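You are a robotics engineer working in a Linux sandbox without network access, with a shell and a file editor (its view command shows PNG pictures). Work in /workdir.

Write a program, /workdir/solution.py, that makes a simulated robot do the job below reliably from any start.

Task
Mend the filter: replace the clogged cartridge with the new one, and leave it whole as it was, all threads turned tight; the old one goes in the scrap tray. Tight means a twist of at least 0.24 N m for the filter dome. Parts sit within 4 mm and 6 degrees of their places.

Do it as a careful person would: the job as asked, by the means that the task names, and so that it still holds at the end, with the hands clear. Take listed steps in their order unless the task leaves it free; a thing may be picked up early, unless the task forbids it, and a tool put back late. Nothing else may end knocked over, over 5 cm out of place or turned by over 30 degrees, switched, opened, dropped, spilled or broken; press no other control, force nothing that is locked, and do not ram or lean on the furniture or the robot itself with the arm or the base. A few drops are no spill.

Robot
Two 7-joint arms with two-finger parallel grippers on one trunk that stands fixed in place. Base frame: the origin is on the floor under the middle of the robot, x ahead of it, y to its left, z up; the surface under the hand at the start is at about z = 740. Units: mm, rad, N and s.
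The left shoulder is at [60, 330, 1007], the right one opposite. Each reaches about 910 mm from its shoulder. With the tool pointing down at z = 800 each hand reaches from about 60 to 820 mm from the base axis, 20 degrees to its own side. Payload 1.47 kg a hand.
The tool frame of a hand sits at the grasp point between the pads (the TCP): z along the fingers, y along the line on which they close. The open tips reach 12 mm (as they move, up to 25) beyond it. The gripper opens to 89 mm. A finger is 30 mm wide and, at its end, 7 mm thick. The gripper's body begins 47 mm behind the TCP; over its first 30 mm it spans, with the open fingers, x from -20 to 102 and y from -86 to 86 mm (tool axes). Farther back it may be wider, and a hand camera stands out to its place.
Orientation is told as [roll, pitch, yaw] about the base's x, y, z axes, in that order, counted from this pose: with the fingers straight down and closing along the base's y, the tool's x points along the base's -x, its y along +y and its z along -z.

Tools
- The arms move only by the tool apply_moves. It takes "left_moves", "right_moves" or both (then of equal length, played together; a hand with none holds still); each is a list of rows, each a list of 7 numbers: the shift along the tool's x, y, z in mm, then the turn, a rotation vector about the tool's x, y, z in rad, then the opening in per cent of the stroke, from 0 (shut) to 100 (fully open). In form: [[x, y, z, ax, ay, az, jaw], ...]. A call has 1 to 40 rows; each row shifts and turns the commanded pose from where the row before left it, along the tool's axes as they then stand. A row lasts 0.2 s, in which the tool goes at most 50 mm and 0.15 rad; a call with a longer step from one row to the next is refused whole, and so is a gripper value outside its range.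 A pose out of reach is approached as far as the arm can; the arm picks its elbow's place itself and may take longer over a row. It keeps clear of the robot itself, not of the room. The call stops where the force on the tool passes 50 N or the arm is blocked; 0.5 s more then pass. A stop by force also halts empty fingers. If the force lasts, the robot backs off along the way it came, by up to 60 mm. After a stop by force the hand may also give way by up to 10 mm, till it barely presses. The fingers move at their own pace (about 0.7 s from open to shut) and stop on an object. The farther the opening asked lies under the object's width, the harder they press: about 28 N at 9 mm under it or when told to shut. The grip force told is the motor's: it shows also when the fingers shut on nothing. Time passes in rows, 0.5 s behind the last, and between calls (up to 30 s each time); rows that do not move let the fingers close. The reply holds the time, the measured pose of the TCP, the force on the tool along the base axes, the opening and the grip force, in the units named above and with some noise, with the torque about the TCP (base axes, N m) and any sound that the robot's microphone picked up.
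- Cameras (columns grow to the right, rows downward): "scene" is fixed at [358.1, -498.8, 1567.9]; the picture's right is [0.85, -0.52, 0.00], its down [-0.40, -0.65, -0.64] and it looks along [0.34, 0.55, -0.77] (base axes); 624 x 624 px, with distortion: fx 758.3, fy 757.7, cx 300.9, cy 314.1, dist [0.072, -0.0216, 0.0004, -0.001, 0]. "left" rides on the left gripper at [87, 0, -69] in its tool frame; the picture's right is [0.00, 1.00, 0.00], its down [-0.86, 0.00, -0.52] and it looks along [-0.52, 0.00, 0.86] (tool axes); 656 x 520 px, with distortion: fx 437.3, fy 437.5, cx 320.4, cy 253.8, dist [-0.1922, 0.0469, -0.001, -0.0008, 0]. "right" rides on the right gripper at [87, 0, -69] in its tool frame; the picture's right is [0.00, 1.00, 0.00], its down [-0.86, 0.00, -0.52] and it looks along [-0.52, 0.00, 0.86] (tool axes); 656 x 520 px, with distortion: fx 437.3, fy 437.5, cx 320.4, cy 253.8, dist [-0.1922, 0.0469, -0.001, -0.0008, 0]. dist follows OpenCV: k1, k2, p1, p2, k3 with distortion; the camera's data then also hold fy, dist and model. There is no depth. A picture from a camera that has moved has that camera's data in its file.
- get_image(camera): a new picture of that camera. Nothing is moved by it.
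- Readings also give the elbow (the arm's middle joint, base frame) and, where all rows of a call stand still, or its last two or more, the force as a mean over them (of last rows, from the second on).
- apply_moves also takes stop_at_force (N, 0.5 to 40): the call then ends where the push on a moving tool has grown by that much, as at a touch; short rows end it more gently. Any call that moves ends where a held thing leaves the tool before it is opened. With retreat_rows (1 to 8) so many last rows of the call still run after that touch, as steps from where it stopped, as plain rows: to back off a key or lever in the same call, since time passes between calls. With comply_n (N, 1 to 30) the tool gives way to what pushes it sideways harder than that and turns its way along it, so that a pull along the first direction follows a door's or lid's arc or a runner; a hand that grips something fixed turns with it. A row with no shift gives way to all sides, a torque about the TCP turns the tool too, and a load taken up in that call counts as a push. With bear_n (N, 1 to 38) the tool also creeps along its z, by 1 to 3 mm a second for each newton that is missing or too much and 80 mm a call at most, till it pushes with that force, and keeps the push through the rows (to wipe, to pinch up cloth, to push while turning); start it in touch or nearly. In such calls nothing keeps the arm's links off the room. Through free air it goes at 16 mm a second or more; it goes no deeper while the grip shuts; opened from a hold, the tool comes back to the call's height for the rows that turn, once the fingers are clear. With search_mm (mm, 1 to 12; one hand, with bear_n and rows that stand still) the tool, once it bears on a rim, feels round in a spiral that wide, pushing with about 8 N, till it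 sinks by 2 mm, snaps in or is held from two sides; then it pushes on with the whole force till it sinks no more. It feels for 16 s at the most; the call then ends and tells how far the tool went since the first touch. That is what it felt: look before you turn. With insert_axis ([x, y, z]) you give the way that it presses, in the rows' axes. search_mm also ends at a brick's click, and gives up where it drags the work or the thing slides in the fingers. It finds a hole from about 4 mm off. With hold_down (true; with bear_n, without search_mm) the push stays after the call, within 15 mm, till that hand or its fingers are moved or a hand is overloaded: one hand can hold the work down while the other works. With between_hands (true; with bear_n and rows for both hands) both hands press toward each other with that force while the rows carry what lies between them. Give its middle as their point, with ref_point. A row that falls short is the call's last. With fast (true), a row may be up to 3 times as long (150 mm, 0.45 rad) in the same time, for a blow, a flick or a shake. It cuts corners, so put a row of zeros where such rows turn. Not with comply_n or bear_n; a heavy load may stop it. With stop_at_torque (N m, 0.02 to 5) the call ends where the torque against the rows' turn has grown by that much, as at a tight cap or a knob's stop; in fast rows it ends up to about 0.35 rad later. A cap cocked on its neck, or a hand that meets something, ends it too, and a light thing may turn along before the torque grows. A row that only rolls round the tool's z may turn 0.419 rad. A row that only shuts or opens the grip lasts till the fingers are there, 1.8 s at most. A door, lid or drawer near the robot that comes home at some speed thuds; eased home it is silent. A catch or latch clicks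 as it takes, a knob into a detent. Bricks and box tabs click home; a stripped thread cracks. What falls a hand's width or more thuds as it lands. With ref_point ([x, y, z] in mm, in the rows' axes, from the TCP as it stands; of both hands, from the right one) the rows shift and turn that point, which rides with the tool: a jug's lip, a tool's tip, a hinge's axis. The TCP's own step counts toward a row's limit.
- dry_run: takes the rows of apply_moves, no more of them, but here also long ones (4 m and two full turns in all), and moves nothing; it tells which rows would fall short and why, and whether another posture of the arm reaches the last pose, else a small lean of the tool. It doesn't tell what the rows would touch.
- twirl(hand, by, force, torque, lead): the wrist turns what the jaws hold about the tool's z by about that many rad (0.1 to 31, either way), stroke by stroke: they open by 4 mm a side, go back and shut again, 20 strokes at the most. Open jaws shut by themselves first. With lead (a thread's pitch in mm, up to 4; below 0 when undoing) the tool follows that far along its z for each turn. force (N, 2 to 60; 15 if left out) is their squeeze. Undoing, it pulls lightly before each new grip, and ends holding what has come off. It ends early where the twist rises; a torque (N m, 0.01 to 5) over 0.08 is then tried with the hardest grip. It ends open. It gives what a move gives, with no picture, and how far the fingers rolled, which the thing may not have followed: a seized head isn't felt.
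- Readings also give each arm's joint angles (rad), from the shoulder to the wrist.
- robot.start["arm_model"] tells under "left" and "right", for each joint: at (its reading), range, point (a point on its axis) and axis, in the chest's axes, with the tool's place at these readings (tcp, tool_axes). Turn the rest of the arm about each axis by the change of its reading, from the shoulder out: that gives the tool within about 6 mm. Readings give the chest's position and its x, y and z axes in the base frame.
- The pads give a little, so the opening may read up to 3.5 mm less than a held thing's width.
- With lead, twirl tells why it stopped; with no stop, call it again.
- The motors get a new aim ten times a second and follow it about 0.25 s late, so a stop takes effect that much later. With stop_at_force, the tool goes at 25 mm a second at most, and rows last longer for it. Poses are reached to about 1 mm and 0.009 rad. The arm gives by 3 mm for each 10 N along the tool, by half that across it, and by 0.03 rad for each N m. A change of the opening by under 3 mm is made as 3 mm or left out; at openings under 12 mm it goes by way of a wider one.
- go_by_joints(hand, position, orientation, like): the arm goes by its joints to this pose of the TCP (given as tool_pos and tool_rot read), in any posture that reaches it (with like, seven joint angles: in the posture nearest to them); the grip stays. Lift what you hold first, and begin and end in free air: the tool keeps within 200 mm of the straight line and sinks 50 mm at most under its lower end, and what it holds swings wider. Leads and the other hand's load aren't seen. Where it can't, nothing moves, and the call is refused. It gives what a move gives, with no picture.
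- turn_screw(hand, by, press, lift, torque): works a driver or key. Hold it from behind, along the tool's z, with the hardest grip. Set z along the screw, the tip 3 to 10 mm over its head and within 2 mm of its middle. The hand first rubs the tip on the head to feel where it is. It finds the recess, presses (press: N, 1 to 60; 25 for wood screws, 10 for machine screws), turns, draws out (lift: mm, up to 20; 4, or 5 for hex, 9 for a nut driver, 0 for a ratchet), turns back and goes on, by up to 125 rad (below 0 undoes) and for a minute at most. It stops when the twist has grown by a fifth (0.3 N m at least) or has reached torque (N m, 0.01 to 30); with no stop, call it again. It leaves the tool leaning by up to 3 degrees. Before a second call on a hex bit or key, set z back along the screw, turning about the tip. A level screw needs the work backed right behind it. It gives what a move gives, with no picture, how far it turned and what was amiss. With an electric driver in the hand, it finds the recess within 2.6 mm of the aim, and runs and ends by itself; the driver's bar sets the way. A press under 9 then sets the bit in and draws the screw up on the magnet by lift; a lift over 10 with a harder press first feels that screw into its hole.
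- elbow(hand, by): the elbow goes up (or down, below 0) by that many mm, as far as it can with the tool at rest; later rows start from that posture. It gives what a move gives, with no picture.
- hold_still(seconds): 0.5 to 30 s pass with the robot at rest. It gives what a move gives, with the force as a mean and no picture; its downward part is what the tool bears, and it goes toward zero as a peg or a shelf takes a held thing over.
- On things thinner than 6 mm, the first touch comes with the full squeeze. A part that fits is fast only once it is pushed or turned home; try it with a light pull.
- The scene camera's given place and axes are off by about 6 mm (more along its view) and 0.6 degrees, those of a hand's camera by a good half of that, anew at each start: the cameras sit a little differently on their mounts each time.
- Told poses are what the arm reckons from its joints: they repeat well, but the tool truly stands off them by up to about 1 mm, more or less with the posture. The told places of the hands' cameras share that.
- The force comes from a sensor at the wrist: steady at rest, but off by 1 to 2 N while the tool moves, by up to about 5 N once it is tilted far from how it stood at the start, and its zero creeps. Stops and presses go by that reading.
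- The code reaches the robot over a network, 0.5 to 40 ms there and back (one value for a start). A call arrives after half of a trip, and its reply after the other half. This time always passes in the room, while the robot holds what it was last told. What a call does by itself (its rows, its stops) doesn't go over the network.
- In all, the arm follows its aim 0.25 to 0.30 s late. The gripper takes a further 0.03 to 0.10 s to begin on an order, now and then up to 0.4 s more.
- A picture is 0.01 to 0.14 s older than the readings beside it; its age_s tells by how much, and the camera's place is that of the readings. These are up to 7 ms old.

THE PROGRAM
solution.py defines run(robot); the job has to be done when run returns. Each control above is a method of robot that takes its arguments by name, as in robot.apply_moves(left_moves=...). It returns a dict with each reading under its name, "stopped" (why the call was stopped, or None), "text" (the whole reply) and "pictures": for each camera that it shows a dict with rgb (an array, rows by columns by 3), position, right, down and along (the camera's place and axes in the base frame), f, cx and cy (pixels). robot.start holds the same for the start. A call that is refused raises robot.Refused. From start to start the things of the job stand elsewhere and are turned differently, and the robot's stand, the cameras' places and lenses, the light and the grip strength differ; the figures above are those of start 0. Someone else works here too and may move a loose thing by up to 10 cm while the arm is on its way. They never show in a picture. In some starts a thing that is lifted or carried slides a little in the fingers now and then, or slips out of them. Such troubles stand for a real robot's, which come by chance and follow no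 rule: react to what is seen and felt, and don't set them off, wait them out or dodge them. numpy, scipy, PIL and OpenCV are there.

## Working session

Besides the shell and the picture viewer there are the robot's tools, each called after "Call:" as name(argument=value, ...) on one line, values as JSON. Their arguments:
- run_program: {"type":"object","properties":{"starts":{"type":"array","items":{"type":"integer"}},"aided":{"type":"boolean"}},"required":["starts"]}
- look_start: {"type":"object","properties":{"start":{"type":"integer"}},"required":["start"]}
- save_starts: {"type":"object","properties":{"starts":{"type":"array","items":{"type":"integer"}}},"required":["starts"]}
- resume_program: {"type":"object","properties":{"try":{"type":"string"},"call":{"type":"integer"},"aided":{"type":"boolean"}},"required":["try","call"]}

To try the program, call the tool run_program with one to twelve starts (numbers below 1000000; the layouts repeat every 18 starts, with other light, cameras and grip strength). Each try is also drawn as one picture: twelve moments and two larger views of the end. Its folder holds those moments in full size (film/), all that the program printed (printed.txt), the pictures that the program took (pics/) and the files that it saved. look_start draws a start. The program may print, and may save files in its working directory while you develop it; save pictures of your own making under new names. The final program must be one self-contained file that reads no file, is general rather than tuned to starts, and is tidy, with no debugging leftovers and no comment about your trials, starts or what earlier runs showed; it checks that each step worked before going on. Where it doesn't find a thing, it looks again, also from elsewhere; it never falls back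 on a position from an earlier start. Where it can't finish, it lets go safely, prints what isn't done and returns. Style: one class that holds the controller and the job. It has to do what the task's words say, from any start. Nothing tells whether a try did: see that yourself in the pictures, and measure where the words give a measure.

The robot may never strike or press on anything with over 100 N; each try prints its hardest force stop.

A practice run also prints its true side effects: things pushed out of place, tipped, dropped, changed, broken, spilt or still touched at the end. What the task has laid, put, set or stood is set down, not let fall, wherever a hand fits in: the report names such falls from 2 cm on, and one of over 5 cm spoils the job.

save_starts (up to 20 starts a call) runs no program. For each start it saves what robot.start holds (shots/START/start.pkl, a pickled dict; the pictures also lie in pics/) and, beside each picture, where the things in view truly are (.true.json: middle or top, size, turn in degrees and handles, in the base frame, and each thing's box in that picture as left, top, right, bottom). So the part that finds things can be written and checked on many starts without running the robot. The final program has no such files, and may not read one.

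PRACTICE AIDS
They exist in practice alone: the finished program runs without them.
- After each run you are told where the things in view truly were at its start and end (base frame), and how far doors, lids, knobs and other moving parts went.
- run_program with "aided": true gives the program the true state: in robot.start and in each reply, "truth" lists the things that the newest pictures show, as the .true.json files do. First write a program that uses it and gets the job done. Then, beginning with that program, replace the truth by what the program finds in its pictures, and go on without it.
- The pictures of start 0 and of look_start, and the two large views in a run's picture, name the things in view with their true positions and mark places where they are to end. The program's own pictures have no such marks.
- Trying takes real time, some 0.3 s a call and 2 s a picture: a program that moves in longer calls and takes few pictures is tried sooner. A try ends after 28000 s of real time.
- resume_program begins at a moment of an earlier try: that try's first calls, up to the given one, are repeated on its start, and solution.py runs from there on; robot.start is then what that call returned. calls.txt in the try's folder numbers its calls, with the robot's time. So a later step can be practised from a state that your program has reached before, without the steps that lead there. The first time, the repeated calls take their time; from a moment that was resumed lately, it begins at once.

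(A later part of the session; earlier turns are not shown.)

View /workdir/runs/048_start152/film.png

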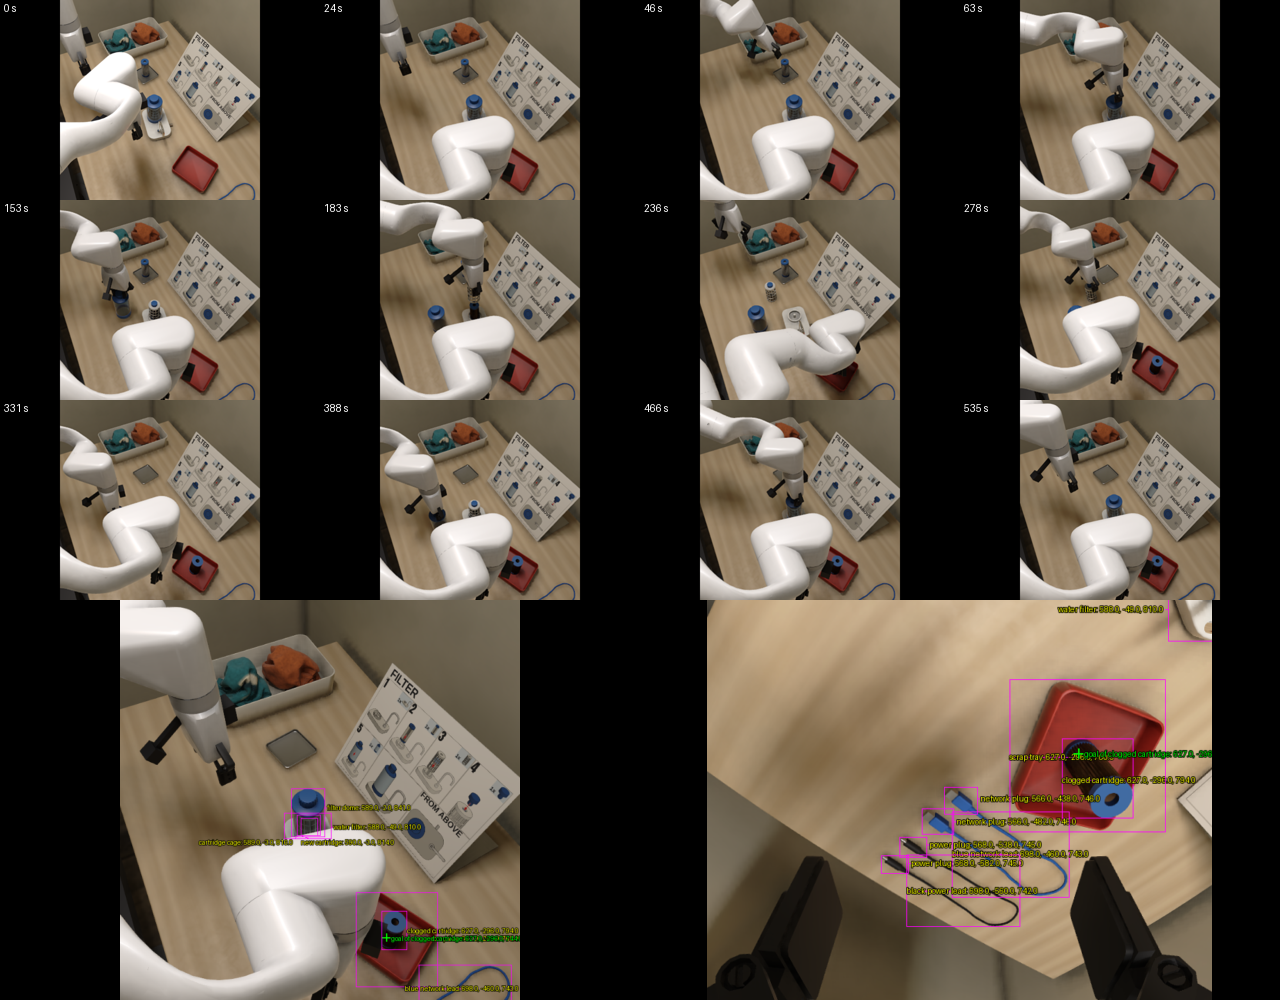

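```bash
cd /workdir && cat dev/devtail.py; cat dev/build.py; ls dev runs/048_start152 runs/047*; sed -n 150,250p dev/job.py
```

```text
# ======== dev only ========
import pickle, time, traceback, os
DEV = __DEV__
NM = {'dome': 'filter dome', 'cage': 'cartridge cage', 'stopper': 'sealing stopper', 'old cartridge': 'clogged cartridge', 'new cartridge': 'new cartridge', 'tray': 'scrap tray', 'base': 'water filter'}
class Spy:
    def __init__(s, robot):
        s.r = robot; s.start = robot.start; s.Refused = robot.Refused; s.n = 0; s.truth = {}; s.seen = set(); s.t = 0
    def __getattr__(s, k):
        def f(**kw):
            if s.n > DEV.get('cap', 700): raise SystemError('dev cap')
            rep = getattr(s.r, k)(**kw); s.n += 1; s.t = rep.get('t', s.t)
            if k == 'get_image':
                s.seen = set()
                for t in rep.get('truth') or []: s.truth[t['name']] = t; s.seen.add(t['name'])
            x = [l for l in rep['text'].split('\n') if not l.startswith(('left_', 'right_', 'chest', 't:', 'left joints', 'right joints', 'every row', 'stops so', 'hardest press')) and 'changed by as much' not in l and k != 'get_image']
            if x: print('      [%d %s]' % (s.n, k), ' | '.join(x)[:260])
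            return rep
        return f
_track, _best_fit = track, best_fit
LAST = {}
def track(views, name, pose, others, *a):
    global fit
    f0 = fit; shares = []
    def f(*a, **k):
        r = f0(*a, **k); shares.append(r[1]); return r
    fit = f
    try: r = _track(views, name, pose, others, *a)
    finally: fit = f0
    LAST['share'] = 'sh %.2f/%.2f ag %.2f' % (max(shares[:4]), max(shares), agreement(views, name, pose if r is None else r))
    return r
def report(views, name, poses, p, q, t):
    print('    best_fit', name, len(views), 'views', len(poses), 'poses', 'q %.2f' % q, None if p is None else (middle_of(name, p).round().tolist(), round(np.degrees(tilt_of(p)))), '%.1fs' % (time.time() - t))
    return p, q
def r1(x): return np.round(x, 1).tolist()
class Dev(FilterMender):
    def __init__(s, robot):
        super().__init__(robot); s.log = []; s.step = ''; s.states = {}
        rng = np.random.default_rng(sum(int(p['rgb'].sum()) for k, p in robot.start.get('pictures', {}).items() if k == 'scene') + DEV.get('seed', 0))
        steps = DEV.get('steps', ['clear_away dome', 'clear_away cage', 'scrap old cartridge', 'mount new cartridge', 'mount cage', 'mount dome'])
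        s.drops = {str(k): rng.uniform(*DEV.get('frac', (0.15, 0.85))) for k in rng.permutation(steps)[:DEV.get('drops', 0)]}
        s.fakes = {str(k): rng.uniform(25, 100) * unit(rng.normal(size=3) * [1, 1, 0]) for k in rng.permutation(['mount new cartridge', 'mount cage', 'mount dome', 'scrap old cartridge', 'clear_away cage', 'tighten'])[:DEV.get('fakes', 0)]}
        print('DEV DROPS', s.drops, s.fakes)
    def say(s, *a): print('%4d %5.0f' % (s.robot.n, s.robot.t), *a)
    def err(s, name):
        t = s.robot.truth.get(NM[name])
        if NM[name] not in s.robot.seen or name not in s.where: return ''
        p = s.where[name]
        m = carry(p, np.array([46.2, 8.5, 70])) if name == 'base' else middle_of(name, p)
        return 'ERR %s tilt %d/%d' % (r1(m - t['centre']), round(np.degrees(tilt_of(p))), t['tilt'])
    def look(s, camera=None):
        v = super().look(camera); c = camera or s.hand; p = dict(s.readings['pictures'][c]); p['rgb'] = cv2.imencode('.png', p['rgb'])[1]
        s.log.append(dict(tag=s.step, n=s.robot.n, cam=c, pic=p, tool=None if c == 'scene' else s.tool(), gap=float(s.reading('finger_gap')), mount=s.mounts.get(c), wood=s.woods[c], where=dict(s.where), held=s.held, truth={k: s.robot.truth[k] for k in s.robot.seen}))
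        return v
    def sees(s, name):
        b = s.where[name]; ok = super().sees(name); s.log[-1].setdefault('sees', []).append((name, b, ok, s.where[name]))
        s.say('  pic%d sees' % (len(s.log) - 1), name, ok, LAST['share'], 'at', r1(s.where[name][:3, 3]), 'tilt %.1f' % np.degrees(tilt_of(s.where[name])), 'moved', r1((s.where[name] - b)[:3, 3]), s.err(name)); return ok
    def locate(s, name, *a):
        s.say(' locate', name); r = super().locate(name, *a)
        s.say(' located', name, r is not None, 'pic%d' % (len(s.log) - 1), r1(s.where[name][:3, 3]) if name in s.where else None, s.err(name)); return r
    def best_of(s, views, name, poses):
        t = time.time(); return report(views, name, poses, *super().best_of(views, name, poses), t)
    def calibrate(s, *a):
        r = super().calibrate(*a); m = s.mounts.get(s.hand); s.say(' calibrate', s.hand, None if m is None else (r1(m[:3, 3]), Rotation.from_matrix(m[:3, :3]).as_rotvec().round(4).tolist())); return r
    def feel_to(s, goal, *a, **k):
        r = super().feel_to(goal, *a, **k)
        s.say('  feel', r1(s.aim[:3]), 'short %.1f' % r, 'F', s.reading('wrist_force').tolist(), 'foot %s' % r1(carry(s.tool(), s.grip[:3, 3])) if s.held else ''); return r
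    def travel(s, goal, **k):
        try: super().travel(goal, **k)
        finally:
            if DEV.get('verbose'): s.say('  travel', s.hand, np.round(s.aim, 2).tolist(), 'goal z %.0f' % goal[2], 'elbow', s.reading('elbow').round().tolist(), 'q7 %.1f' % s.reading('joint angles')[6])
    def command(s, control, **k):
        want = s.aim.copy(); key = s.hand + '_moves'
        if s.held and control == 'apply_moves' and s.step in s.drops and len(k) == 1:
            rows = k[key]; d = np.cumsum([np.linalg.norm(r[:3]) for r in rows])
            if d[-1] > 100:
                i = int(np.argmax(d > d[-1] * s.drops.pop(s.step))); s.say('DEV DROP', s.held, 'row', i, 'of', len(rows))
                jaw = min(100., (s.width + 14) / .888)
                s.robot.apply_moves(**{key: rows[:i] + [r[:6] + [jaw] for r in (rows + [[0.] * 7] * 3)[i:i + 3]]}); k[key] = [[0.] * 7] * 2
        try: return super().command(control, **k)
        finally:
            m = s.measured_aim(s.hand); d = m - want
            if s.step in DEV.get('trace', ()) or np.abs(d[:3]).max() > 9 and 'stop_at_force' not in k or np.abs(d[3:]).max() > .05:
                s.say('    cmd', control, 'at', np.round(m, 2).tolist(), 'miss', np.round(d, 3).tolist(), 'F', s.reading('wrist_force').tolist(), 'T', s.reading('ft_torque').tolist(), 'gap', s.reading('finger_gap'), 'elbow', s.reading('elbow').round().tolist())
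    def set_gap(s, gap):
        super().set_gap(gap)
        if gap == 0: s.say('  shut', s.reading('finger_gap'), np.round(s.aim, 2).tolist(), 'F', s.reading('wrist_force').tolist())
    def twist(s):
        t = super().twist(); s.say('  twist', t, np.round(s.aim, 2).tolist(), 'F', s.reading('wrist_force').tolist()); return t
    def snapshot(s):
        s.states[s.robot.n] = pickle.dumps({k: v for k, v in s.__dict__.items() if k not in ('robot', 'log', 'view', 'readings', 'states', 'drops', 'fakes', 'first_views')})
    def next_step(s):
        s.snapshot(); st = super().next_step()
        s.step = 'end' if st is None else ' '.join([st[0].__name__, *st[1:]]); s.say('STEP', s.step)
        if s.step == DEV.get('until'): return None
        if s.step in s.fakes:
            n = {'scrap old cartridge': 'tray', 'clear_away cage': 'base', 'tighten': 'base'}.get(s.step) or st[1]; d = s.fakes.pop(s.step)
            s.say('DEV DROP fake move of', n, r1(d)); low = s.low.copy(); s.update(n, frame(d) @ s.where[n]); s.low = low
        return st
    def recover(s):
        s.step = 'recover'; s.say('RECOVER'); super().recover()
def run(robot):
    j = Dev(Spy(robot)); t = time.time()
    if DEV.get('resume'):
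        name, n = DEV['resume']; j.__dict__.update(pickle.loads(pickle.load(open('/workdir/runs/%s/states.pkl' % name, 'rb'))[n])); j.robot.n = n; j.tried = []
    try: exec(open('/workdir/dev/' + DEV['exp']).read(), dict(globals(), j=j)) if DEV.get('exp') else j.work()
    except Exception: print('CRASH', traceback.format_exc())
    finally:
        pickle.dump(j.log, open('log.pkl', 'wb')); pickle.dump(j.states, open('states.pkl', 'wb'))
        print('real %.0f s cpu %.0f' % (time.time() - t, time.process_time())); print(' ' * 3000)
import sys
d='/workdir/dev/'
s=open(d+'vis.py').read()+'\n\n'+open(d+'job.py').read()
if len(sys.argv)>1: s+=open(d+'devtail.py').read().replace('__DEV__',sys.argv[1])
compile(s,'solution.py','exec'); open('/workdir/solution.py','w').write(s)
dev:
b0.py
b1.py
b2.py
base.py
brief.sh
build.py
col.py
data.py
devtail.py
e1.py
e2.py
e3.py
e4.py
e5.py
e6.py
e_.py
ed.py
final_1.py
final_2.py
final_3.py
final_4.py
final_5.py
g1.py
g2.py
g3.py
g4.py
job.py
job_c4.py
job_c6.py
job_c8.py
kin.py
mont.py
moved.py
rect.py
rep.sh
samples.py
shape.py
show.py
slides.py
t1.py
t10.py
t2.py
t3.py
t4.py
t5.py
t6.py
t7.py
t8.py
t9.py
top.py
trail.py
u1.py
u2.py
u3.py
v0.py
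v0drop.py
vis.py
vis_a.py
vis_c4.py
vis_c6.py
w1.py
w2.py
w3.py
w4.py
w5.py
w6.py
w7.py
x1.py
x2.py
x3.py

runs/047_start138:
calls.txt
film
film.png
printed.txt
solution.py

runs/048_start152:
calls.txt
film
film.png
pics
printed.txt
solution.py
        self.first_views, self.view = [], None
        self.votes = np.zeros((2, *GRID.shape[:2]))  # for each cell: how often seen, how often as bare table
        self.low = np.zeros(GRID.shape[:2], bool)  # the cells round the base, the tray and the dish
        self.where = {}  # the pose of each thing that is not lost
        self.last_seen = {}
        self.doubted = []  # the things to look at before the next step
        self.tried = []  # the grasps that have failed since the last good one
        self.held = self.grip = self.width = None  # the part in the hand, its pose there and its width
        self.surveyed = self.pressed = self.tight = False
        self.failures = 0
        self.chance = np.random.default_rng(0)

    # ---- The arms

    @property
    def aim(self):
        return self.aims[self.hand]

    def reading(self, name):
        return np.array(self.readings[f"{self.hand}_{name}"])

    def tool(self, hand=None):
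        """The measured pose of a tool."""
        position, angles = (self.readings[f"{hand or self.hand}_tool_{name}"] for name in ("pos", "rot"))
        return frame(position, Rotation.from_euler("xyz", angles).as_matrix() @ DOWN)

    def bearing(self, point, hand=None):
        offset = point - self.shoulders[hand or self.hand]
        return np.arctan2(offset[1], offset[0])

    def yaw_at(self, point, twist=0.5):
        """The yaw at which the wrist's last joint stands this far from its end."""
        return self.bearing(point) + SIDES[self.hand] * twist

    def measured_aim(self, hand):
        tool, twist = self.tool(hand), self.readings[f"{hand}_joint angles"][6] + 3.05
        return aim_of(tool, self.bearing(carry(tool, WRIST), hand) + SIDES[hand] * twist)

    def command(self, control, **arguments):
        """Call a control that moves the hand; gives the reason why it stopped, if any."""
        reply = getattr(self.robot, control)(**arguments)
        self.readings.update(reply)
        measured = self.measured_aim(self.hand)
        if np.abs(measured - self.aim)[3:].max() < 0.012:
            measured[3:] = self.aim[3:]
        self.aims[self.hand] = measured
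        stop = reply["stopped"] or ""
        if self.held and ("left the tool" in stop or self.reading("finger_gap") < 0.7 * self.width):
            name = self.held
            self.note_drop()
            raise RuntimeError(f"the {name} slipped out of the fingers")
        return stop

    def rows(self, start, aims):
        rows, jaw = [], min(100.0, 100 * self.gaps[self.hand] / OPEN)
        for before, after in zip([start, *aims], aims):
            change = np.linalg.inv(pose_of(before)) @ pose_of(after)
            rows.append([*change[:3, 3].tolist(), *Rotation.from_matrix(change[:3, :3]).as_rotvec().tolist(), jaw])
        return rows

    def follow(self, start, aims, **limits):
        self.aims[self.hand] = aims[-1]
        return self.command("apply_moves", **{f"{self.hand}_moves": self.rows(start, aims)}, **limits)

    def move(self, *goals, step=30, angle=0.13, **limits):
        """Move straight through the goals, as far as the arm reaches; gives True if one of the limits ended it."""
        path = [self.aim]
        for goal in (*goals, *goals[-1:] * (0 if limits else 2)):
            path += between(path[-1], goal, step, angle)
        for first in range(1, len(path), 40):
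            batch = path[first:first + 40]
            stop = self.follow(path[first - 1] if first > 1 else self.aim, batch, **limits)
            if stop and limits and "passed its limit" not in stop and "blocked" not in stop:
                return True
            if stop:
                self.failures += 3
                retreat = path[max(0, np.argmin([apart(self.aim, aim) for aim in path]) - 3)]
                self.follow(self.aim, between(self.aim, retreat, 15))
                raise RuntimeError(f"the {self.hand} arm was stopped: {stop}")
            if apart(self.aim, batch[-1]) > 25:
                break
        return False

    def set_gap(self, gap):
        self.gaps[self.hand] = min(gap, OPEN)
        self.move(self.aim)

    def feel_to(self, goal, force=3, step=3):
        """Move slowly till the goal or a touch; gives how far short of the goal the hand is."""
        self.move(goal, step=step, stop_at_force=force)
        return apart(self.aim, goal)

    def trim(self, local, point):
        """Bring a point of the tool's frame exactly to a point of the room."""
        for _ in range(3):
            miss = point - carry(self.tool(), local)
            if np.linalg.norm(miss[:2]) < 0.45 and abs(miss[2]) < 1:
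                break
            self.move(shifted(self.aim, 0.8 * miss))

    def stretch(self, aim):
```

```bash
cd /workdir && python3 dev/build.py "dict(verbose=1, trace=['mount dome'])"
```

```text
(no output)
```

Call:
run_program(starts=[152,156,138], aided=true)

```text
start 152: the program ran to its end; ended at 521 s after 222 calls; force stops 0; side effects: none; picture: runs/049_start152/film.png
truly, at the start (base frame, mm): water filter middle [589.0, -50.0, 810.0], turned -101.0 degrees; new cartridge middle [673.0, 279.0, 794.0], turned 100.0 degrees; cartridge cage middle [589.0, -3.0, 816.0], turned -101.0 degrees; filter dome middle [589.0, -3.0, 841.0], turned -101.0 degrees; clogged cartridge middle [589.0, -3.0, 814.0], turned -101.0 degrees; scrap top [627.0, -296.0, 744.0], turned -63.0 degrees; scrap tray middle [627.0, -296.0, 760.0], turned -63.0 degrees; network plug middle [566.0, -438.0, 746.0], turned 90.0 degrees
truly, at the end (base frame, mm): water filter middle [589.0, -49.0, 810.0], turned -101.0 degrees; new cartridge middle [589.0, -3.0, 814.0], turned 72.0 degrees; cartridge cage middle [589.0, -2.0, 816.0], turned -101.0 degrees; filter dome middle [589.0, -2.0, 841.0], turned 109.0 degrees; clogged cartridge middle [629.0, -296.0, 794.0], turned -133.0 degrees; scrap top [627.0, -296.0, 744.0], turned -63.0 degrees; network plug middle [566.0, -438.0, 746.0], turned 90.0 degrees; scrap tray middle [627.0, -296.0, 760.0], turned -63.0 degrees; network plug middle [566.0, -482.0, 746.0], turned 90.0 degrees; power plug middle [568.0, -538.0, 745.0], turned 90.0 degrees; power plug middle [568.0, -582.0, 745.0], turned 90.0 degrees; blue network lead middle [698.0, -460.0, 743.0]; black power lead middle [698.0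, -560.0, 742.0]; steel dish middle [673.0, 279.0, 745.0], turned -80.0 degrees

start 156: the program ran to its end; ended at 1087 s after 661 calls; force stops 0; side effects: none; picture: runs/049_start156/film.png
truly, at the start (base frame, mm): water filter middle [524.0, 28.0, 810.0], turned -86.0 degrees; new cartridge middle [617.0, 332.0, 794.0], turned 88.0 degrees; cartridge cage middle [512.0, 74.0, 816.0], turned -86.0 degrees; filter dome middle [512.0, 74.0, 841.0], turned -86.0 degrees; clogged cartridge middle [512.0, 74.0, 814.0], turned -86.0 degrees; scrap top [623.0, -263.0, 744.0], turned -79.0 degrees; steel dish middle [617.0, 332.0, 745.0], turned -92.0 degrees
truly, at the end (base frame, mm): water filter middle [524.0, 28.0, 810.0], turned -86.0 degrees; new cartridge middle [512.0, 73.0, 814.0], turned 62.0 degrees; cartridge cage middle [512.0, 74.0, 816.0], turned -51.0 degrees; sealing stopper middle [512.0, 73.0, 865.0], turned -51.0 degrees; filter dome middle [409.0, 404.0, 776.0], turned 46.0 degrees; clogged cartridge middle [625.0, -262.0, 794.0], turned -122.0 degrees; scrap top [623.0, -263.0, 744.0], turned -79.0 degrees; network plug middle [566.0, -388.0, 746.0], turned 90.0 degrees; scrap tray middle [623.0, -263.0, 760.0], turned -79.0 degrees; network plug middle [566.0, -432.0, 746.0], turned 90.0 degrees; power plug middle [568.0, -488.0, 745.0], turned 90.0 degrees; teal t-shirt middle [629.0, 583.0, 781.0], its own corners (two of the hem, then the upper outer ends) [[694.0, 583.0, 746.0], [633.0, 581.0, 746.0], [595.0, 677.0, 746.0], [680.0, 502.0, 746.0]], the middle of its top edge [554.0, 612.0, 751.0], 18% lying open; steel dish middle [617.0, 332.0, 745.0], turned -92.0 degrees; power plug middle [568.0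, -532.0, 745.0], turned 90.0 degrees; blue network lead middle [698.0, -410.0, 743.0]; black power lead middle [698.0, -510.0, 742.0]

start 138: the program ran to its end; ended at 522 s after 230 calls; force stops 0; side effects: none; picture: runs/049_start138/film.png
truly, at the start (base frame, mm): water filter middle [524.0, 28.0, 810.0], turned -86.0 degrees; new cartridge middle [617.0, 332.0, 794.0], turned 88.0 degrees; cartridge cage middle [512.0, 74.0, 816.0], turned -86.0 degrees; filter dome middle [512.0, 74.0, 841.0], turned -86.0 degrees; clogged cartridge middle [512.0, 74.0, 814.0], turned -86.0 degrees; scrap top [623.0, -263.0, 744.0], turned -79.0 degrees; scrap tray middle [623.0, -263.0, 760.0], turned -79.0 degrees; steel dish middle [617.0, 332.0, 745.0], turned -92.0 degrees; bottom letter boxes door middle [547.0, -556.0, 1070.0], turned to 0.0 degrees (shut 0.0, open 105.0); network plug middle [566.0, -388.0, 746.0], turned 90.0 degrees; network plug middle [566.0, -432.0, 746.0], turned 90.0 degrees
truly, at the end (base frame, mm): water filter middle [524.0, 28.0, 810.0], turned -86.0 degrees; new cartridge middle [512.0, 74.0, 814.0], turned 105.0 degrees; cartridge cage middle [512.0, 72.0, 816.0], turned -103.0 degrees; filter dome middle [512.0, 74.0, 841.0], turned 119.0 degrees; clogged cartridge middle [624.0, -264.0, 794.0], turned -122.0 degrees; scrap top [623.0, -263.0, 744.0], turned -79.0 degrees; bottom letter boxes door middle [547.0, -556.0, 1070.0], turned to 0.0 degrees (shut 0.0, open 105.0); network plug middle [566.0, -388.0, 746.0], turned 90.0 degrees; network plug middle [566.0, -432.0, 746.0], turned 90.0 degrees; power plug middle [568.0, -488.0, 745.0], turned 90.0 degrees; power plug middle [568.0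, -532.0, 745.0], turned 90.0 degrees; scrap tray middle [623.0, -263.0, 760.0], turned -79.0 degrees; blue network lead middle [698.0, -410.0, 743.0]; black power lead middle [698.0, -510.0, 742.0]; steel dish middle [617.0, 332.0, 745.0], turned -92.0 degrees
truly, parts that move: bottom letter boxes door turns from 0 (shut) to 105 (open) degrees: 0 at the start, 0 to 0 on the way, 0 at the end
```

```bash
cd /workdir && cp dev/final_5.py solution.py && grep -n "STEP\|Trouble\|RECOVER\|Not done\|mended\|CRASH" runs/049_start156/printed.txt | cut -c1-170 | head -120
```

```text
2:   0     0 STEP survey
41:  26    57 STEP clear_away dome
58:  47   159 STEP clear_away cage
74:  67   191 STEP scrap old cartridge
91:  89   232 STEP mount new cartridge
107: 110   266 STEP mount cage
127: 137   309 STEP mount dome
144:Trouble: the dome slipped out of the fingers
145: 149   328 RECOVER
146: 152   332 STEP check dome
157: 162   350 STEP check base
160: 164   356 STEP check cage
163: 166   358 STEP check new cartridge
164: 166   358 STEP check stopper
167: 168   361 STEP mount dome
184:Trouble: the dome slipped out of the fingers
185: 180   378 RECOVER
186: 183   383 STEP check dome
197: 193   402 STEP check base
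200: 195   408 STEP check cage
203: 197   410 STEP check new cartridge
204: 197   410 STEP check stopper
207: 199   412 STEP mount dome
232: 218   441 STEP mount dome
257: 237   464 STEP mount dome
281: 255   486 STEP mount dome
308: 276   512 STEP mount dome
332: 294   534 STEP mount dome
358: 314   559 STEP mount dome
376:Trouble: the dome slipped out of the fingers
377: 327   579 RECOVER
378: 330   584 STEP check dome
389: 340   608 STEP check base
392: 342   616 STEP check cage
395: 344   618 STEP check new cartridge
396: 344   618 STEP check stopper
399: 346   620 STEP mount dome
423: 364   647 STEP mount dome
447: 382   668 STEP mount dome
471: 400   697 STEP check dome
484: 412   720 STEP mount dome
509: 431   751 STEP mount dome
536: 452   780 STEP mount dome
560: 470   803 STEP mount dome
587: 491   835 STEP mount dome
612: 510   858 STEP mount dome
636: 528   879 STEP mount dome
663: 549   905 STEP mount dome
690: 570   932 STEP mount dome
715: 589   956 STEP check dome
728: 601   982 STEP mount dome
755: 622  1015 STEP mount dome
779: 640  1038 STEP mount dome
807:Not done: the dome is not in its place; the dome is not tight
```

```bash
cd /workdir && for s in 152 138; do echo == $s; grep -n "STEP\|Trouble\|RECOVER\|Not done\|mended\|CRASH" runs/049_start$s/printed.txt | cut -c1-170; done
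```

```text
== 152
2:   0     0 STEP survey
41:  26    57 STEP clear_away dome
58:  46   160 STEP clear_away cage
74:  65   192 STEP scrap old cartridge
91:  87   233 STEP mount new cartridge
107: 112   272 STEP mount cage
126: 136   313 STEP mount dome
141:Trouble: the dome slipped out of the fingers
142: 146   330 RECOVER
143: 149   334 STEP check dome
155: 160   355 STEP check base
159: 163   363 STEP check cage
162: 165   365 STEP check new cartridge
163: 165   365 STEP check stopper
166: 167   367 STEP mount dome
192: 185   396 STEP tighten
216: 221   513 STEP end
218:The filter is mended.
== 138
2:   0     0 STEP survey
40:  25    54 STEP clear_away dome
57:  48   157 STEP clear_away cage
73:  67   188 STEP scrap old cartridge
94:  95   234 STEP mount new cartridge
104:Trouble: the new cartridge slipped out of the fingers
105: 106   256 RECOVER
106: 109   261 STEP check new cartridge
117: 119   280 STEP check base
120: 121   287 STEP check dome
123: 123   290 STEP check cage
127: 126   297 STEP check stopper
130: 128   299 STEP mount new cartridge
145: 151   332 STEP mount cage
164: 173   369 STEP mount dome
194: 195   401 STEP tighten
218: 229   514 STEP end
220:The filter is mended.
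```

```bash
cd /workdir && sed -n 127,145p runs/049_start156/printed.txt | cut -c1-250; echo ...; sed -n 146,157p runs/049_start156/printed.txt | cut -c1-200; echo ...; sed -n 167,260p runs/049_start156/printed.txt | cut -c1-250
```

```text
 137   309 STEP mount dome
 139   312     cmd apply_moves at [463.4, 234.8, 943.6, 0.0, 0.0, 0.28] miss [-1.292, 0.119, 1.053, 0.0, 0.002, 0.007] F [0.4, -0.2, -0.2] T [0.03, 0.04, -0.01] gap 88.8 elbow [72.0, 349.0, 1304.0]
 139   312   travel left [463.4, 234.8, 943.6, 0.0, 0.0, 0.27] goal z 943 elbow [72.0, 349.0, 1304.0] q7 -2.6
 140   312   pic37 sees dome True sh 0.59/0.62 ag 0.82 at [464.8, 234.7, 739.9] tilt 0.0 moved [0.2, 0.0, -0.0] ERR [0.9, 0.7, 0.2] tilt 0/0
 141   315     cmd apply_moves at [464.8, 234.9, 897.3, 0.0, 0.0, 0.28] miss [-0.058, 0.178, -0.208, 0.0, 0.002, 0.007] F [0.4, -0.2, -0.2] T [0.02, 0.04, -0.02] gap 58.0 elbow [89.0, 335.0, 1303.0]
 141   315   feel [464.8, 234.9, 897.3] short 0.3 F [0.4, -0.2, -0.2] 
 142   315   pic38 sees dome True sh 0.55/0.59 ag 0.72 at [464.9, 234.6, 739.9] tilt 0.0 moved [0.0, -0.1, -0.0] ERR [0.9, 0.6, 0.2] tilt 0/0
 143   317     cmd apply_moves at [465.0, 234.8, 897.4, 0.0, 0.0, 0.28] miss [0.2, -0.1, 0.1, 0.0, 0.002, 0.007] F [0.5, -0.4, 0.0] T [0.02, 0.04, -0.01] gap 37.6 elbow [89.0, 335.0, 1303.0]
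 143   317   shut 37.6 [465.0, 234.8, 897.4, 0.0, 0.0, 0.27] F [0.5, -0.4, 0.0]
 144   318     cmd apply_moves at [465.1, 234.6, 909.3, 0.0, 0.0, 0.28] miss [0.1, -0.2, -0.1, 0.0, 0.002, 0.007] F [0.5, 0.1, -1.5] T [0.0, 0.07, -0.01] gap 37.6 elbow [85.0, 339.0, 1304.0]
 144   318   feel [465.1, 234.6, 909.3] short 0.2 F [0.5, 0.1, -1.5] foot [464.9, 234.7, 751.9]
 145   320     cmd apply_moves at [465.1, 234.0, 927.8, 0.0, 0.0, 0.28] miss [0.0, -0.6, 0.331, 0.0, 0.002, 0.007] F [0.3, 0.0, -1.5] T [0.0, 0.04, -0.01] gap 37.6 elbow [78.0, 344.0, 1304.0]
 145   320   travel left [465.1, 234.0, 927.8, 0.0, 0.0, 0.27] goal z 919 elbow [78.0, 344.0, 1304.0] q7 -2.6
 146   320   pic39 sees dome True sh 0.70/0.76 ag 0.71 at [464.8, 234.4, 770.4] tilt 0.0 moved [-0.0, 0.3, -0.0] ERR [0.9, 0.3, -0.3] tilt 0/0
      [148 apply_moves] stopped in row 12 (left hand): the held thing left the tool; the commanded pose is now the measured one
 149   328     cmd apply_moves at [389.5, 97.9, 935.5, 0.0, 0.01, 0.09] miss [-123.066, 24.466, -129.353, 0.004, 0.009, 0.108] F [0.6, -0.3, -0.2] T [0.06, 0.07, -0.01] gap 0.0 elbow [68.0, 341.0, 1304.0]
 149   328   travel left [389.5, 97.9, 935.5, 0.0, 0.01, 0.09] goal z 935 elbow [68.0, 341.0, 1304.0] q7 -2.4
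Trouble: the dome slipped out of the fingers
 149   328 RECOVER
...
 152   332 STEP check dome
 152   332  locate dome
 153   335   travel left [300.4, 113.2, 1020.2, 0.0, 0.0, -0.23] goal z 1020 elbow [5.0, 421.0, 1285.0] q7 -2.6
    best_fit dome 1 views 36 poses q 0.45 ([339.0, 115.0, 816.0], 1) 0.5s
 155   338   travel left [291.3, 150.9, 955.1, -0.18, -0.24, -0.16] goal z 956 elbow [-69.0, 487.0, 1225.0] q7 -2.5
 157   343   travel left [331.6, 121.6, 938.2, 0.0, 0.0, 2.04] goal z 938 elbow [-12.0, 345.0, 1295.0] q7 -0.5
 159   346   travel left [330.8, 120.5, 937.9, 0.0, 0.0, 0.94] goal z 938 elbow [1.0, 363.0, 1297.0] q7 -1.6
 161   350   travel left [330.7, 120.5, 937.9, 0.0, 0.0, -0.16] goal z 938 elbow [14.0, 380.0, 1297.0] q7 -2.6
    best_fit dome 4 views 37 poses q 0.43 ([340.0, 115.0, 816.0], 0) 2.0s
    best_fit dome 4 views 1 poses q 0.42 ([340.0, 115.0, 816.0], 0) 0.1s
 162   350  located dome True pic44 [339.5, 115.5, 740.0] ERR [1.5, 0.5, 0.3] tilt 0/0
 162   350 STEP check base
...
 168   361 STEP mount dome
 170   364     cmd apply_moves at [339.2, 115.9, 942.5, 0.0, -0.0, 0.14] miss [-0.278, 0.377, -0.1, 0.002, -0.003, -0.004] F [0.6, -0.1, -0.2] T [0.01, 0.08, -0.01] gap 88.8 elbow [17.0, 370.0, 1299.0]
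 170   364   travel left [339.2, 115.9, 942.5, 0.0, 0.0, 0.15] goal z 943 elbow [17.0, 370.0, 1299.0] q7 -2.3
 171   364   pic48 sees dome True sh 0.54/0.59 ag 0.80 at [339.1, 115.4, 739.9] tilt 0.0 moved [-0.4, -0.1, -0.1] ERR [1.1, 0.4, 0.2] tilt 0/0
 172   366     cmd apply_moves at [339.4, 115.6, 897.6, 0.0, -0.0, 0.14] miss [0.33, 0.182, 0.071, 0.002, -0.003, -0.004] F [0.4, -0.2, -0.1] T [0.04, 0.06, 0.0] gap 57.6 elbow [33.0, 357.0, 1302.0]
 172   366   feel [339.4, 115.6, 897.6] short 0.4 F [0.4, -0.2, -0.1] 
 173   366   pic49 sees dome True sh 0.49/0.52 ag 0.70 at [339.0, 115.5, 739.9] tilt 0.0 moved [-0.0, 0.0, -0.1] ERR [1.0, 0.5, 0.2] tilt 0/0
 174   368     cmd apply_moves at [339.1, 115.2, 897.9, 0.0, -0.0, 0.14] miss [-0.3, -0.4, 0.3, 0.002, -0.002, -0.004] F [0.8, 0.1, -0.2] T [0.11, 0.0, -0.02] gap 37.6 elbow [33.0, 357.0, 1302.0]
 174   368   shut 37.6 [339.1, 115.2, 897.9, 0.0, 0.0, 0.15] F [0.8, 0.1, -0.2]
 175   369     cmd apply_moves at [338.9, 115.2, 909.6, 0.0, -0.0, 0.14] miss [-0.2, 0.0, -0.3, 0.0, -0.0, -0.004] F [0.4, -0.4, -1.5] T [0.07, 0.05, -0.01] gap 37.6 elbow [28.0, 361.0, 1301.0]
 175   369   feel [338.9, 115.2, 909.6] short 0.4 F [0.4, -0.4, -1.5] foot [338.6, 115.2, 751.7]
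 176   371     cmd apply_moves at [339.0, 115.3, 927.7, 0.0, -0.0, 0.14] miss [0.1, 0.1, -0.269, 0.0, -0.0, -0.004] F [0.3, -0.1, -1.6] T [0.01, 0.04, -0.01] gap 37.6 elbow [22.0, 366.0, 1300.0]
 176   371   travel left [339.0, 115.3, 927.7, 0.0, 0.0, 0.15] goal z 920 elbow [22.0, 366.0, 1300.0] q7 -2.3
 177   371   pic50 sees dome True sh 0.62/0.73 ag 0.72 at [338.3, 114.5, 769.7] tilt 0.4 moved [-0.4, -0.7, -0.1] ERR [0.3, 0.1, -0.0] tilt 0/0
      [179 apply_moves] stopped in row 8 (left hand): the held thing left the tool; the commanded pose is now the measured one
 180   378     cmd apply_moves at [424.4, 25.4, 962.6, 0.0, 0.01, 0.57] miss [-88.692, -48.699, -102.916, -0.004, 0.002, -0.314] F [0.5, 0.0, -0.2] T [0.01, 0.06, -0.01] gap 0.0 elbow [106.0, 291.0, 1298.0]
 180   378   travel left [424.4, 25.4, 962.6, 0.0, 0.01, 0.57] goal z 935 elbow [106.0, 291.0, 1298.0] q7 -1.9
Trouble: the dome slipped out of the fingers
 180   378 RECOVER
 183   383 STEP check dome
 183   383  locate dome
 184   386   travel left [299.9, 50.8, 1020.0, 0.0, 0.0, -0.36] goal z 1020 elbow [19.0, 371.0, 1299.0] q7 -2.7
    best_fit dome 1 views 36 poses q 0.69 ([298.0, 71.0, 776.0], 90) 0.5s
 186   390   travel left [257.7, 115.3, 927.6, -0.22, -0.2, -0.33] goal z 928 elbow [-72.0, 469.0, 1235.0] q7 -2.7
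 188   395   travel left [290.1, 79.4, 910.0, 0.0, 0.0, 1.87] goal z 910 elbow [-24.0, 326.0, 1293.0] q7 -0.6
 190   399   travel left [291.2, 78.3, 910.2, 0.0, 0.0, 0.77] goal z 910 elbow [-5.0, 345.0, 1297.0] q7 -1.7
 192   402   travel left [290.6, 78.7, 909.4, 0.0, 0.0, -0.33] goal z 910 elbow [10.0, 360.0, 1299.0] q7 -2.7
    best_fit dome 4 views 26 poses q 0.62 ([298.0, 72.0, 776.0], 90) 1.4s
    best_fit dome 4 views 1 poses q 0.62 ([298.0, 72.0, 776.0], 90) 0.1s
 193   402  located dome True pic55 [370.3, 47.3, 776.0] ERR [1.1, 0.1, -0.3] tilt 90/90
 193   402 STEP check base
 194   408   travel left [512.3, 75.0, 913.6, 0.0, 0.0, -0.01] goal z 913 elbow [159.0, 275.0, 1282.0] q7 -2.6
 195   408   pic56 sees base True sh 0.66/0.66 ag 0.93 at [512.3, 74.0, 739.8] tilt 0.0 moved [-0.1, 0.0, -0.0] ERR [0.4, 0.7, -0.2] tilt 0/0
 195   408 STEP check cage
 196   410   travel left [512.5, 73.3, 917.2, 0.0, 0.0, -0.01] goal z 917 elbow [159.0, 275.0, 1282.0] q7 -2.6
 197   410   pic57 sees cage True sh 0.64/0.64 ag 0.46 at [512.7, 73.9, 766.0] tilt 0.0 moved [-0.1, -0.1, -0.0] ERR [0.7, -0.1, 0.6] tilt 0/0
 197   410 STEP check new cartridge
 197   410 STEP check stopper
 198   412   travel left [513.0, 73.7, 963.3, 0.0, 0.0, -0.01] goal z 964 elbow [149.0, 281.0, 1287.0] q7 -2.6
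 199   412   pic58 sees stopper True sh 0.92/0.93 ag 0.94 at [513.4, 73.6, 849.7] tilt 0.0 moved [0.4, -0.1, -0.0] ERR [1.4, 0.6, -1.4] tilt 0/0
 199   412 STEP mount dome
 201   419     cmd apply_moves at [346.7, 55.5, 842.2, 0.06, 0.19, 2.81] miss [0.774, -0.199, -0.492, -0.004, -0.004, 0.002] F [0.9, 0.0, -0.6] T [0.03, 0.13, 0.0] gap 88.8 elbow [117.0, 280.0, 1295.0]
 201   419   travel left [346.7, 55.5, 842.2, 0.07, 0.2, 2.81] goal z 820 elbow [117.0, 280.0, 1295.0] q7 0.3
 202   419   pic59 sees dome True sh 0.73/0.79 ag 0.96 at [370.2, 47.6, 776.2] tilt 90.3 moved [-0.1, 0.3, 0.2] ERR [1.2, 0.8, -0.2] tilt 90/90
 203   422     cmd apply_moves at [336.6, 59.7, 776.3, 0.06, 0.19, 2.81] miss [-0.532, 0.55, 0.264, -0.003, -0.004, -0.0] F [0.8, -0.2, -0.4] T [0.04, 0.11, 0.0] gap 88.8 elbow [144.0, 256.0, 1283.0]
 203   422   feel [336.6, 59.7, 776.3] short 0.8 F [0.8, -0.2, -0.4] 
 204   422   pic60 sees dome True sh 0.69/0.69 ag 0.25 at [370.4, 47.6, 776.3] tilt 90.3 moved [0.2, 0.0, 0.1] ERR [1.3, 0.6, -0.0] tilt 90/90
 205   424     cmd apply_moves at [337.4, 58.9, 776.5, 0.06, 0.19, 2.81] miss [0.253, -0.297, 0.31, -0.003, -0.004, -0.0] F [0.8, -0.2, -0.5] T [0.05, 0.1, 0.0] gap 88.8 elbow [144.0, 256.0, 1283.0]
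 206   425     cmd apply_moves at [337.9, 58.5, 776.4, 0.07, 0.2, 2.81] miss [0.5, -0.4, -0.1, 0.0, 0.002, 0.002] F [1.0, -0.2, -0.6] T [0.07, 0.16, -0.01] gap 69.2 elbow [145.0, 255.0, 1282.0]
 206   425   shut 69.2 [337.9, 58.5, 776.4, 0.07, 0.2, 2.81] F [1.0, -0.2, -0.6]
 207   426     cmd apply_moves at [337.2, 58.7, 788.4, 0.07, 0.19, 2.81] miss [-0.7, 0.2, 0.0, -0.001, -0.001, 0.002] F [0.8, -0.1, -2.3] T [0.02, 0.05, 0.0] gap 69.2 elbow [138.0, 261.0, 1286.0]
 207   426   feel [337.2, 58.7, 788.4] short 0.7 F [0.8, -0.1, -2.3] foot [369.6, 47.6, 788.4]
 208   428     cmd apply_moves at [337.7, 58.1, 805.0, 0.07, 0.19, 2.81] miss [0.5, -0.6, -0.406, -0.001, -0.001, 0.002] F [0.8, -0.2, -1.9] T [0.02, 0.04, 0.0] gap 69.2 elbow [130.0, 268.0, 1290.0]
 208   428   travel left [337.7, 58.1, 805.0, 0.07, 0.2, 2.81] goal z 798 elbow [130.0, 268.0, 1290.0] q7 0.3
 209   428   pic61 sees dome True sh 0.63/0.84 ag 0.32 at [369.7, 48.1, 803.9] tilt 90.5 moved [-0.3, 1.1, -1.2] ERR [0.6, 0.8, -0.7] tilt 90/90
 211   432     cmd apply_moves at [422.1, 259.6, 806.2, -0.03, 0.21, 3.27] miss [-0.416, 0.028, 0.23, -0.001, -0.001, -0.002] F [0.8, -0.3, -1.6] T [0.06, 0.02, -0.02] gap 69.2 elbow [138.0, 311.0, 1294.0]
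 211   432   travel left [422.1, 259.6, 806.2, -0.03, 0.21, 3.27] goal z 777 elbow [138.0, 311.0, 1294.0] q7 0.2
 212   432   pic62 sees dome True sh 0.77/0.83 ag 0.27 at [455.9, 264.7, 805.0] tilt 90.1 moved [0.7, -0.0, 0.1] ERR [0.3, 0.9, -1.1] tilt 90/89
 213   433     cmd apply_moves at [422.0, 259.6, 806.2, -0.03, 0.21, 3.27] miss [0.178, -0.218, 0.0, -0.001, -0.001, -0.002] F [0.9, -0.3, -1.7] T [0.06, 0.04, -0.02] gap 69.2 elbow [138.0, 311.0, 1294.0]
 214   436     cmd apply_moves at [422.7, 259.9, 776.2, -0.03, 0.21, 3.27] miss [0.878, 0.082, 7.11, -0.001, -0.003, -0.002] F [1.1, -0.3, -0.5] T [0.06, 0.01, -0.02] gap 69.2 elbow [159.0, 302.0, 1286.0]
 214   436   feel [422.7, 259.9, 776.2] short 7.2 F [1.1, -0.3, -0.5] foot [456.5, 265.0, 775.0]
 215   438     cmd apply_moves at [421.9, 260.3, 776.3, -0.03, 0.21, 3.27] miss [-0.8, 0.4, 0.1, -0.001, -0.003, -0.002] F [0.9, -0.1, -0.3] T [0.02, 0.12, -0.01] gap 88.4 elbow [158.0, 302.0, 1287.0]
 216   440     cmd apply_moves at [431.2, 261.4, 820.5, -0.03, 0.21, 3.27] miss [-0.188, -0.123, 0.229, -0.001, -0.003, -0.002] F [0.8, -0.3, -0.5] T [0.05, 0.12, -0.02] gap 88.4 elbow [135.0, 313.0, 1294.0]
 217   441     cmd apply_moves at [431.1, 261.4, 820.4, -0.03, 0.21, 3.27] miss [-0.1, 0.0, -0.1, -0.001, -0.003, -0.002] F [0.8, -0.2, -0.5] T [0.03, 0.12, -0.01] gap 88.4 elbow [135.0, 313.0, 1294.0]
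 218   441   pic63 sees dome True sh 0.48/0.77 ag 0.91 at [456.5, 263.9, 776.5] tilt 90.2 moved [-0.0, -1.1, 1.5] ERR [0.9, 1.1, 0.3] tilt 90/90
 218   441 STEP mount dome
 220   443     cmd apply_moves at [430.8, 260.3, 842.7, -0.02, 0.2, 3.27] miss [-0.183, -0.316, -0.221, 0.004, -0.002, -0.002] F [0.9, -0.4, -0.5] T [0.06, 0.14, -0.03] gap 88.4 elbow [120.0, 318.0, 1298.0]
 220   443   travel left [430.8, 260.3, 842.7, -0.03, 0.2, 3.27] goal z 820 elbow [120.0, 318.0, 1298.0] q7 0.2
 221   443   pic64 sees dome True sh 0.79/0.80 ag 0.98 at [456.6, 263.8, 776.5] tilt 90.2 moved [0.1, -0.1, -0.1] ERR [0.9, 1.1, 0.2] tilt 90/90
 222   446     cmd apply_moves at [421.3, 259.3, 776.4, -0.02, 0.2, 3.27] miss [-0.61, -0.036, 0.043, 0.004, -0.0, -0.002] F [0.8, 0.0, -0.6] T [0.01, 0.12, -0.01] gap 88.4 elbow [157.0, 303.0, 1287.0]
 222   446   feel [421.3, 259.3, 776.4] short 0.6 F [0.8, 0.0, -0.6] 
 223   446   pic65 sees dome True sh 0.82/0.83 ag 0.18 at [456.6, 263.8, 776.2] tilt 90.2 moved [-0.0, 0.0, -0.2] ERR [0.9, 1.2, 0.0] tilt 90/90
 224   448     cmd apply_moves at [422.3, 259.6, 776.5, -0.02, 0.2, 3.27] miss [0.529, 0.189, 0.309, 0.004, -0.002, -0.002] F [1.0, 0.0, -0.4] T [0.0, 0.14, 0.0] gap 88.4 elbow [157.0, 303.0, 1287.0]
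 225   449     cmd apply_moves at [422.4, 259.6, 776.5, -0.02, 0.2, 3.27] miss [0.1, 0.0, 0.0, 0.004, -0.002, -0.002] F [0.9, 0.1, -0.5] T [0.01, 0.13, -0.01] gap 69.2 elbow [157.0, 303.0, 1287.0]
 225   449   shut 69.2 [422.4, 259.6, 776.5, -0.03, 0.2, 3.27] F [0.9, 0.1, -0.5]
 226   450     cmd apply_moves at [422.3, 259.4, 787.9, -0.02, 0.2, 3.27] miss [-0.1, -0.2, -0.6, 0.004, -0.004, -0.002] F [0.7, -0.1, -1.9] T [0.03, 0.02, -0.02] gap 69.2 elbow [149.0, 306.0, 1290.0]
 226   450   feel [422.3, 259.4, 787.9] short 0.6 F [0.7, -0.1, -1.9] foot [456.5, 263.8, 787.7]
 227   452     cmd apply_moves at [421.9, 259.5, 805.0, -0.02, 0.2, 3.27] miss [-0.4, 0.1, 0.063, 0.004, -0.004, -0.002] F [0.9, -0.3, -1.9] T [0.06, 0.05, -0.02] gap 69.2 elbow [137.0, 311.0, 1294.0]
 227   452   travel left [421.9, 259.5, 805.0, -0.03, 0.2, 3.27] goal z 798 elbow [137.0, 311.0, 1294.0] q7 0.2
 228   452   pic66 sees dome True sh 0.63/0.89 ag 0.30 at [455.7, 264.7, 803.7] tilt 90.3 moved [-0.4, 0.8, -1.1] ERR [1.0, 1.0, -0.7] tilt 90/90
 230   456     cmd apply_moves at [437.2, 246.5, 806.7, 0.13, 0.15, 2.45] miss [0.484, -0.718, 0.647, -0.0, -0.006, 0.005] F [0.5, -0.2, -2.1] T [0.0, 0.02, 0.0] gap 69.2 elbow [145.0, 302.0, 1291.0]
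 230   456   travel left [437.2, 246.5, 806.7, 0.13, 0.16, 2.44] goal z 777 elbow [145.0, 302.0, 1291.0] q7 -0.4
 231   456   pic67 sees dome True sh 0.88/0.90 ag 0.27 at [463.4, 226.0, 805.3] tilt 90.3 moved [-0.6, 0.7, -0.1] ERR [0.7, 0.6, -0.0] tilt 90/90
 232   457     cmd apply_moves at [437.9, 247.5, 806.3, 0.13, 0.15, 2.45] miss [0.456, 0.774, -0.4, 0.0, -0.006, 0.005] F [0.6, -0.2, -2.1] T [0.0, 0.02, 0.01] gap 69.2 elbow [146.0, 302.0, 1291.0]
 233   460     cmd apply_moves at [437.4, 246.1, 776.5, 0.13, 0.15, 2.45] miss [-0.044, -0.626, 7.173, 0.001, -0.005, 0.005] F [0.2, 0.2, -0.3] T [0.0, 0.0, 0.01] gap 69.2 elbow [165.0, 294.0, 1283.0]
 233   460   feel [437.4, 246.1, 776.5] short 7.2 F [0.2, 0.2, -0.3] foot [463.6, 225.6, 775.1]
 234   462     cmd apply_moves at [437.5, 246.1, 776.5, 0.13, 0.15, 2.45] miss [0.1, 0.0, 0.0, 0.001, -0.005, 0.005] F [0.8, -0.3, -0.9] T [0.07, 0.11, 0.0] gap 88.8 elbow [165.0, 294.0, 1283.0]
 235   463     cmd apply_moves at [444.2, 240.6, 820.7, 0.13, 0.15, 2.45] miss [-0.364, 0.446, 0.157, 0.0, -0.006, 0.005] F [0.6, 0.0, -1.1] T [0.04, 0.09, 0.0] gap 88.8 elbow [142.0, 303.0, 1292.0]
 236   464     cmd apply_moves at [444.0, 240.6, 820.5, 0.13, 0.15, 2.45] miss [-0.2, 0.0, -0.2, 0.001, -0.005, 0.005] F [0.6, 0.0, -1.1] T [0.03, 0.09, 0.0] gap 88.8 elbow [143.0, 303.0, 1292.0]
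 237   464   pic68 sees dome True sh 0.46/0.75 ag 0.82 at [463.5, 225.4, 776.4] tilt 90.4 moved [-0.1, -0.1, 1.4] ERR [0.5, 0.9, -0.1] tilt 90/90
 237   464 STEP mount dome
 239   467     cmd apply_moves at [443.4, 241.6, 842.9, 0.13, 0.15, 2.46] miss [-0.165, -0.201, -0.051, 0.001, -0.006, 0.003] F [0.8, -0.1, -1.0] T [0.05, 0.11, 0.01] gap 88.8 elbow [129.0, 308.0, 1296.0]
 239   467   travel left [443.4, 241.6, 842.9, 0.13, 0.16, 2.45] goal z 820 elbow [129.0, 308.0, 1296.0] q7 -0.4
 240   467   pic69 sees dome True sh 0.79/0.80 ag 0.89 at [463.6, 225.3, 776.4] tilt 90.4 moved [0.1, -0.2, -0.1] ERR [0.8, 1.0, -0.2] tilt 90/90
```

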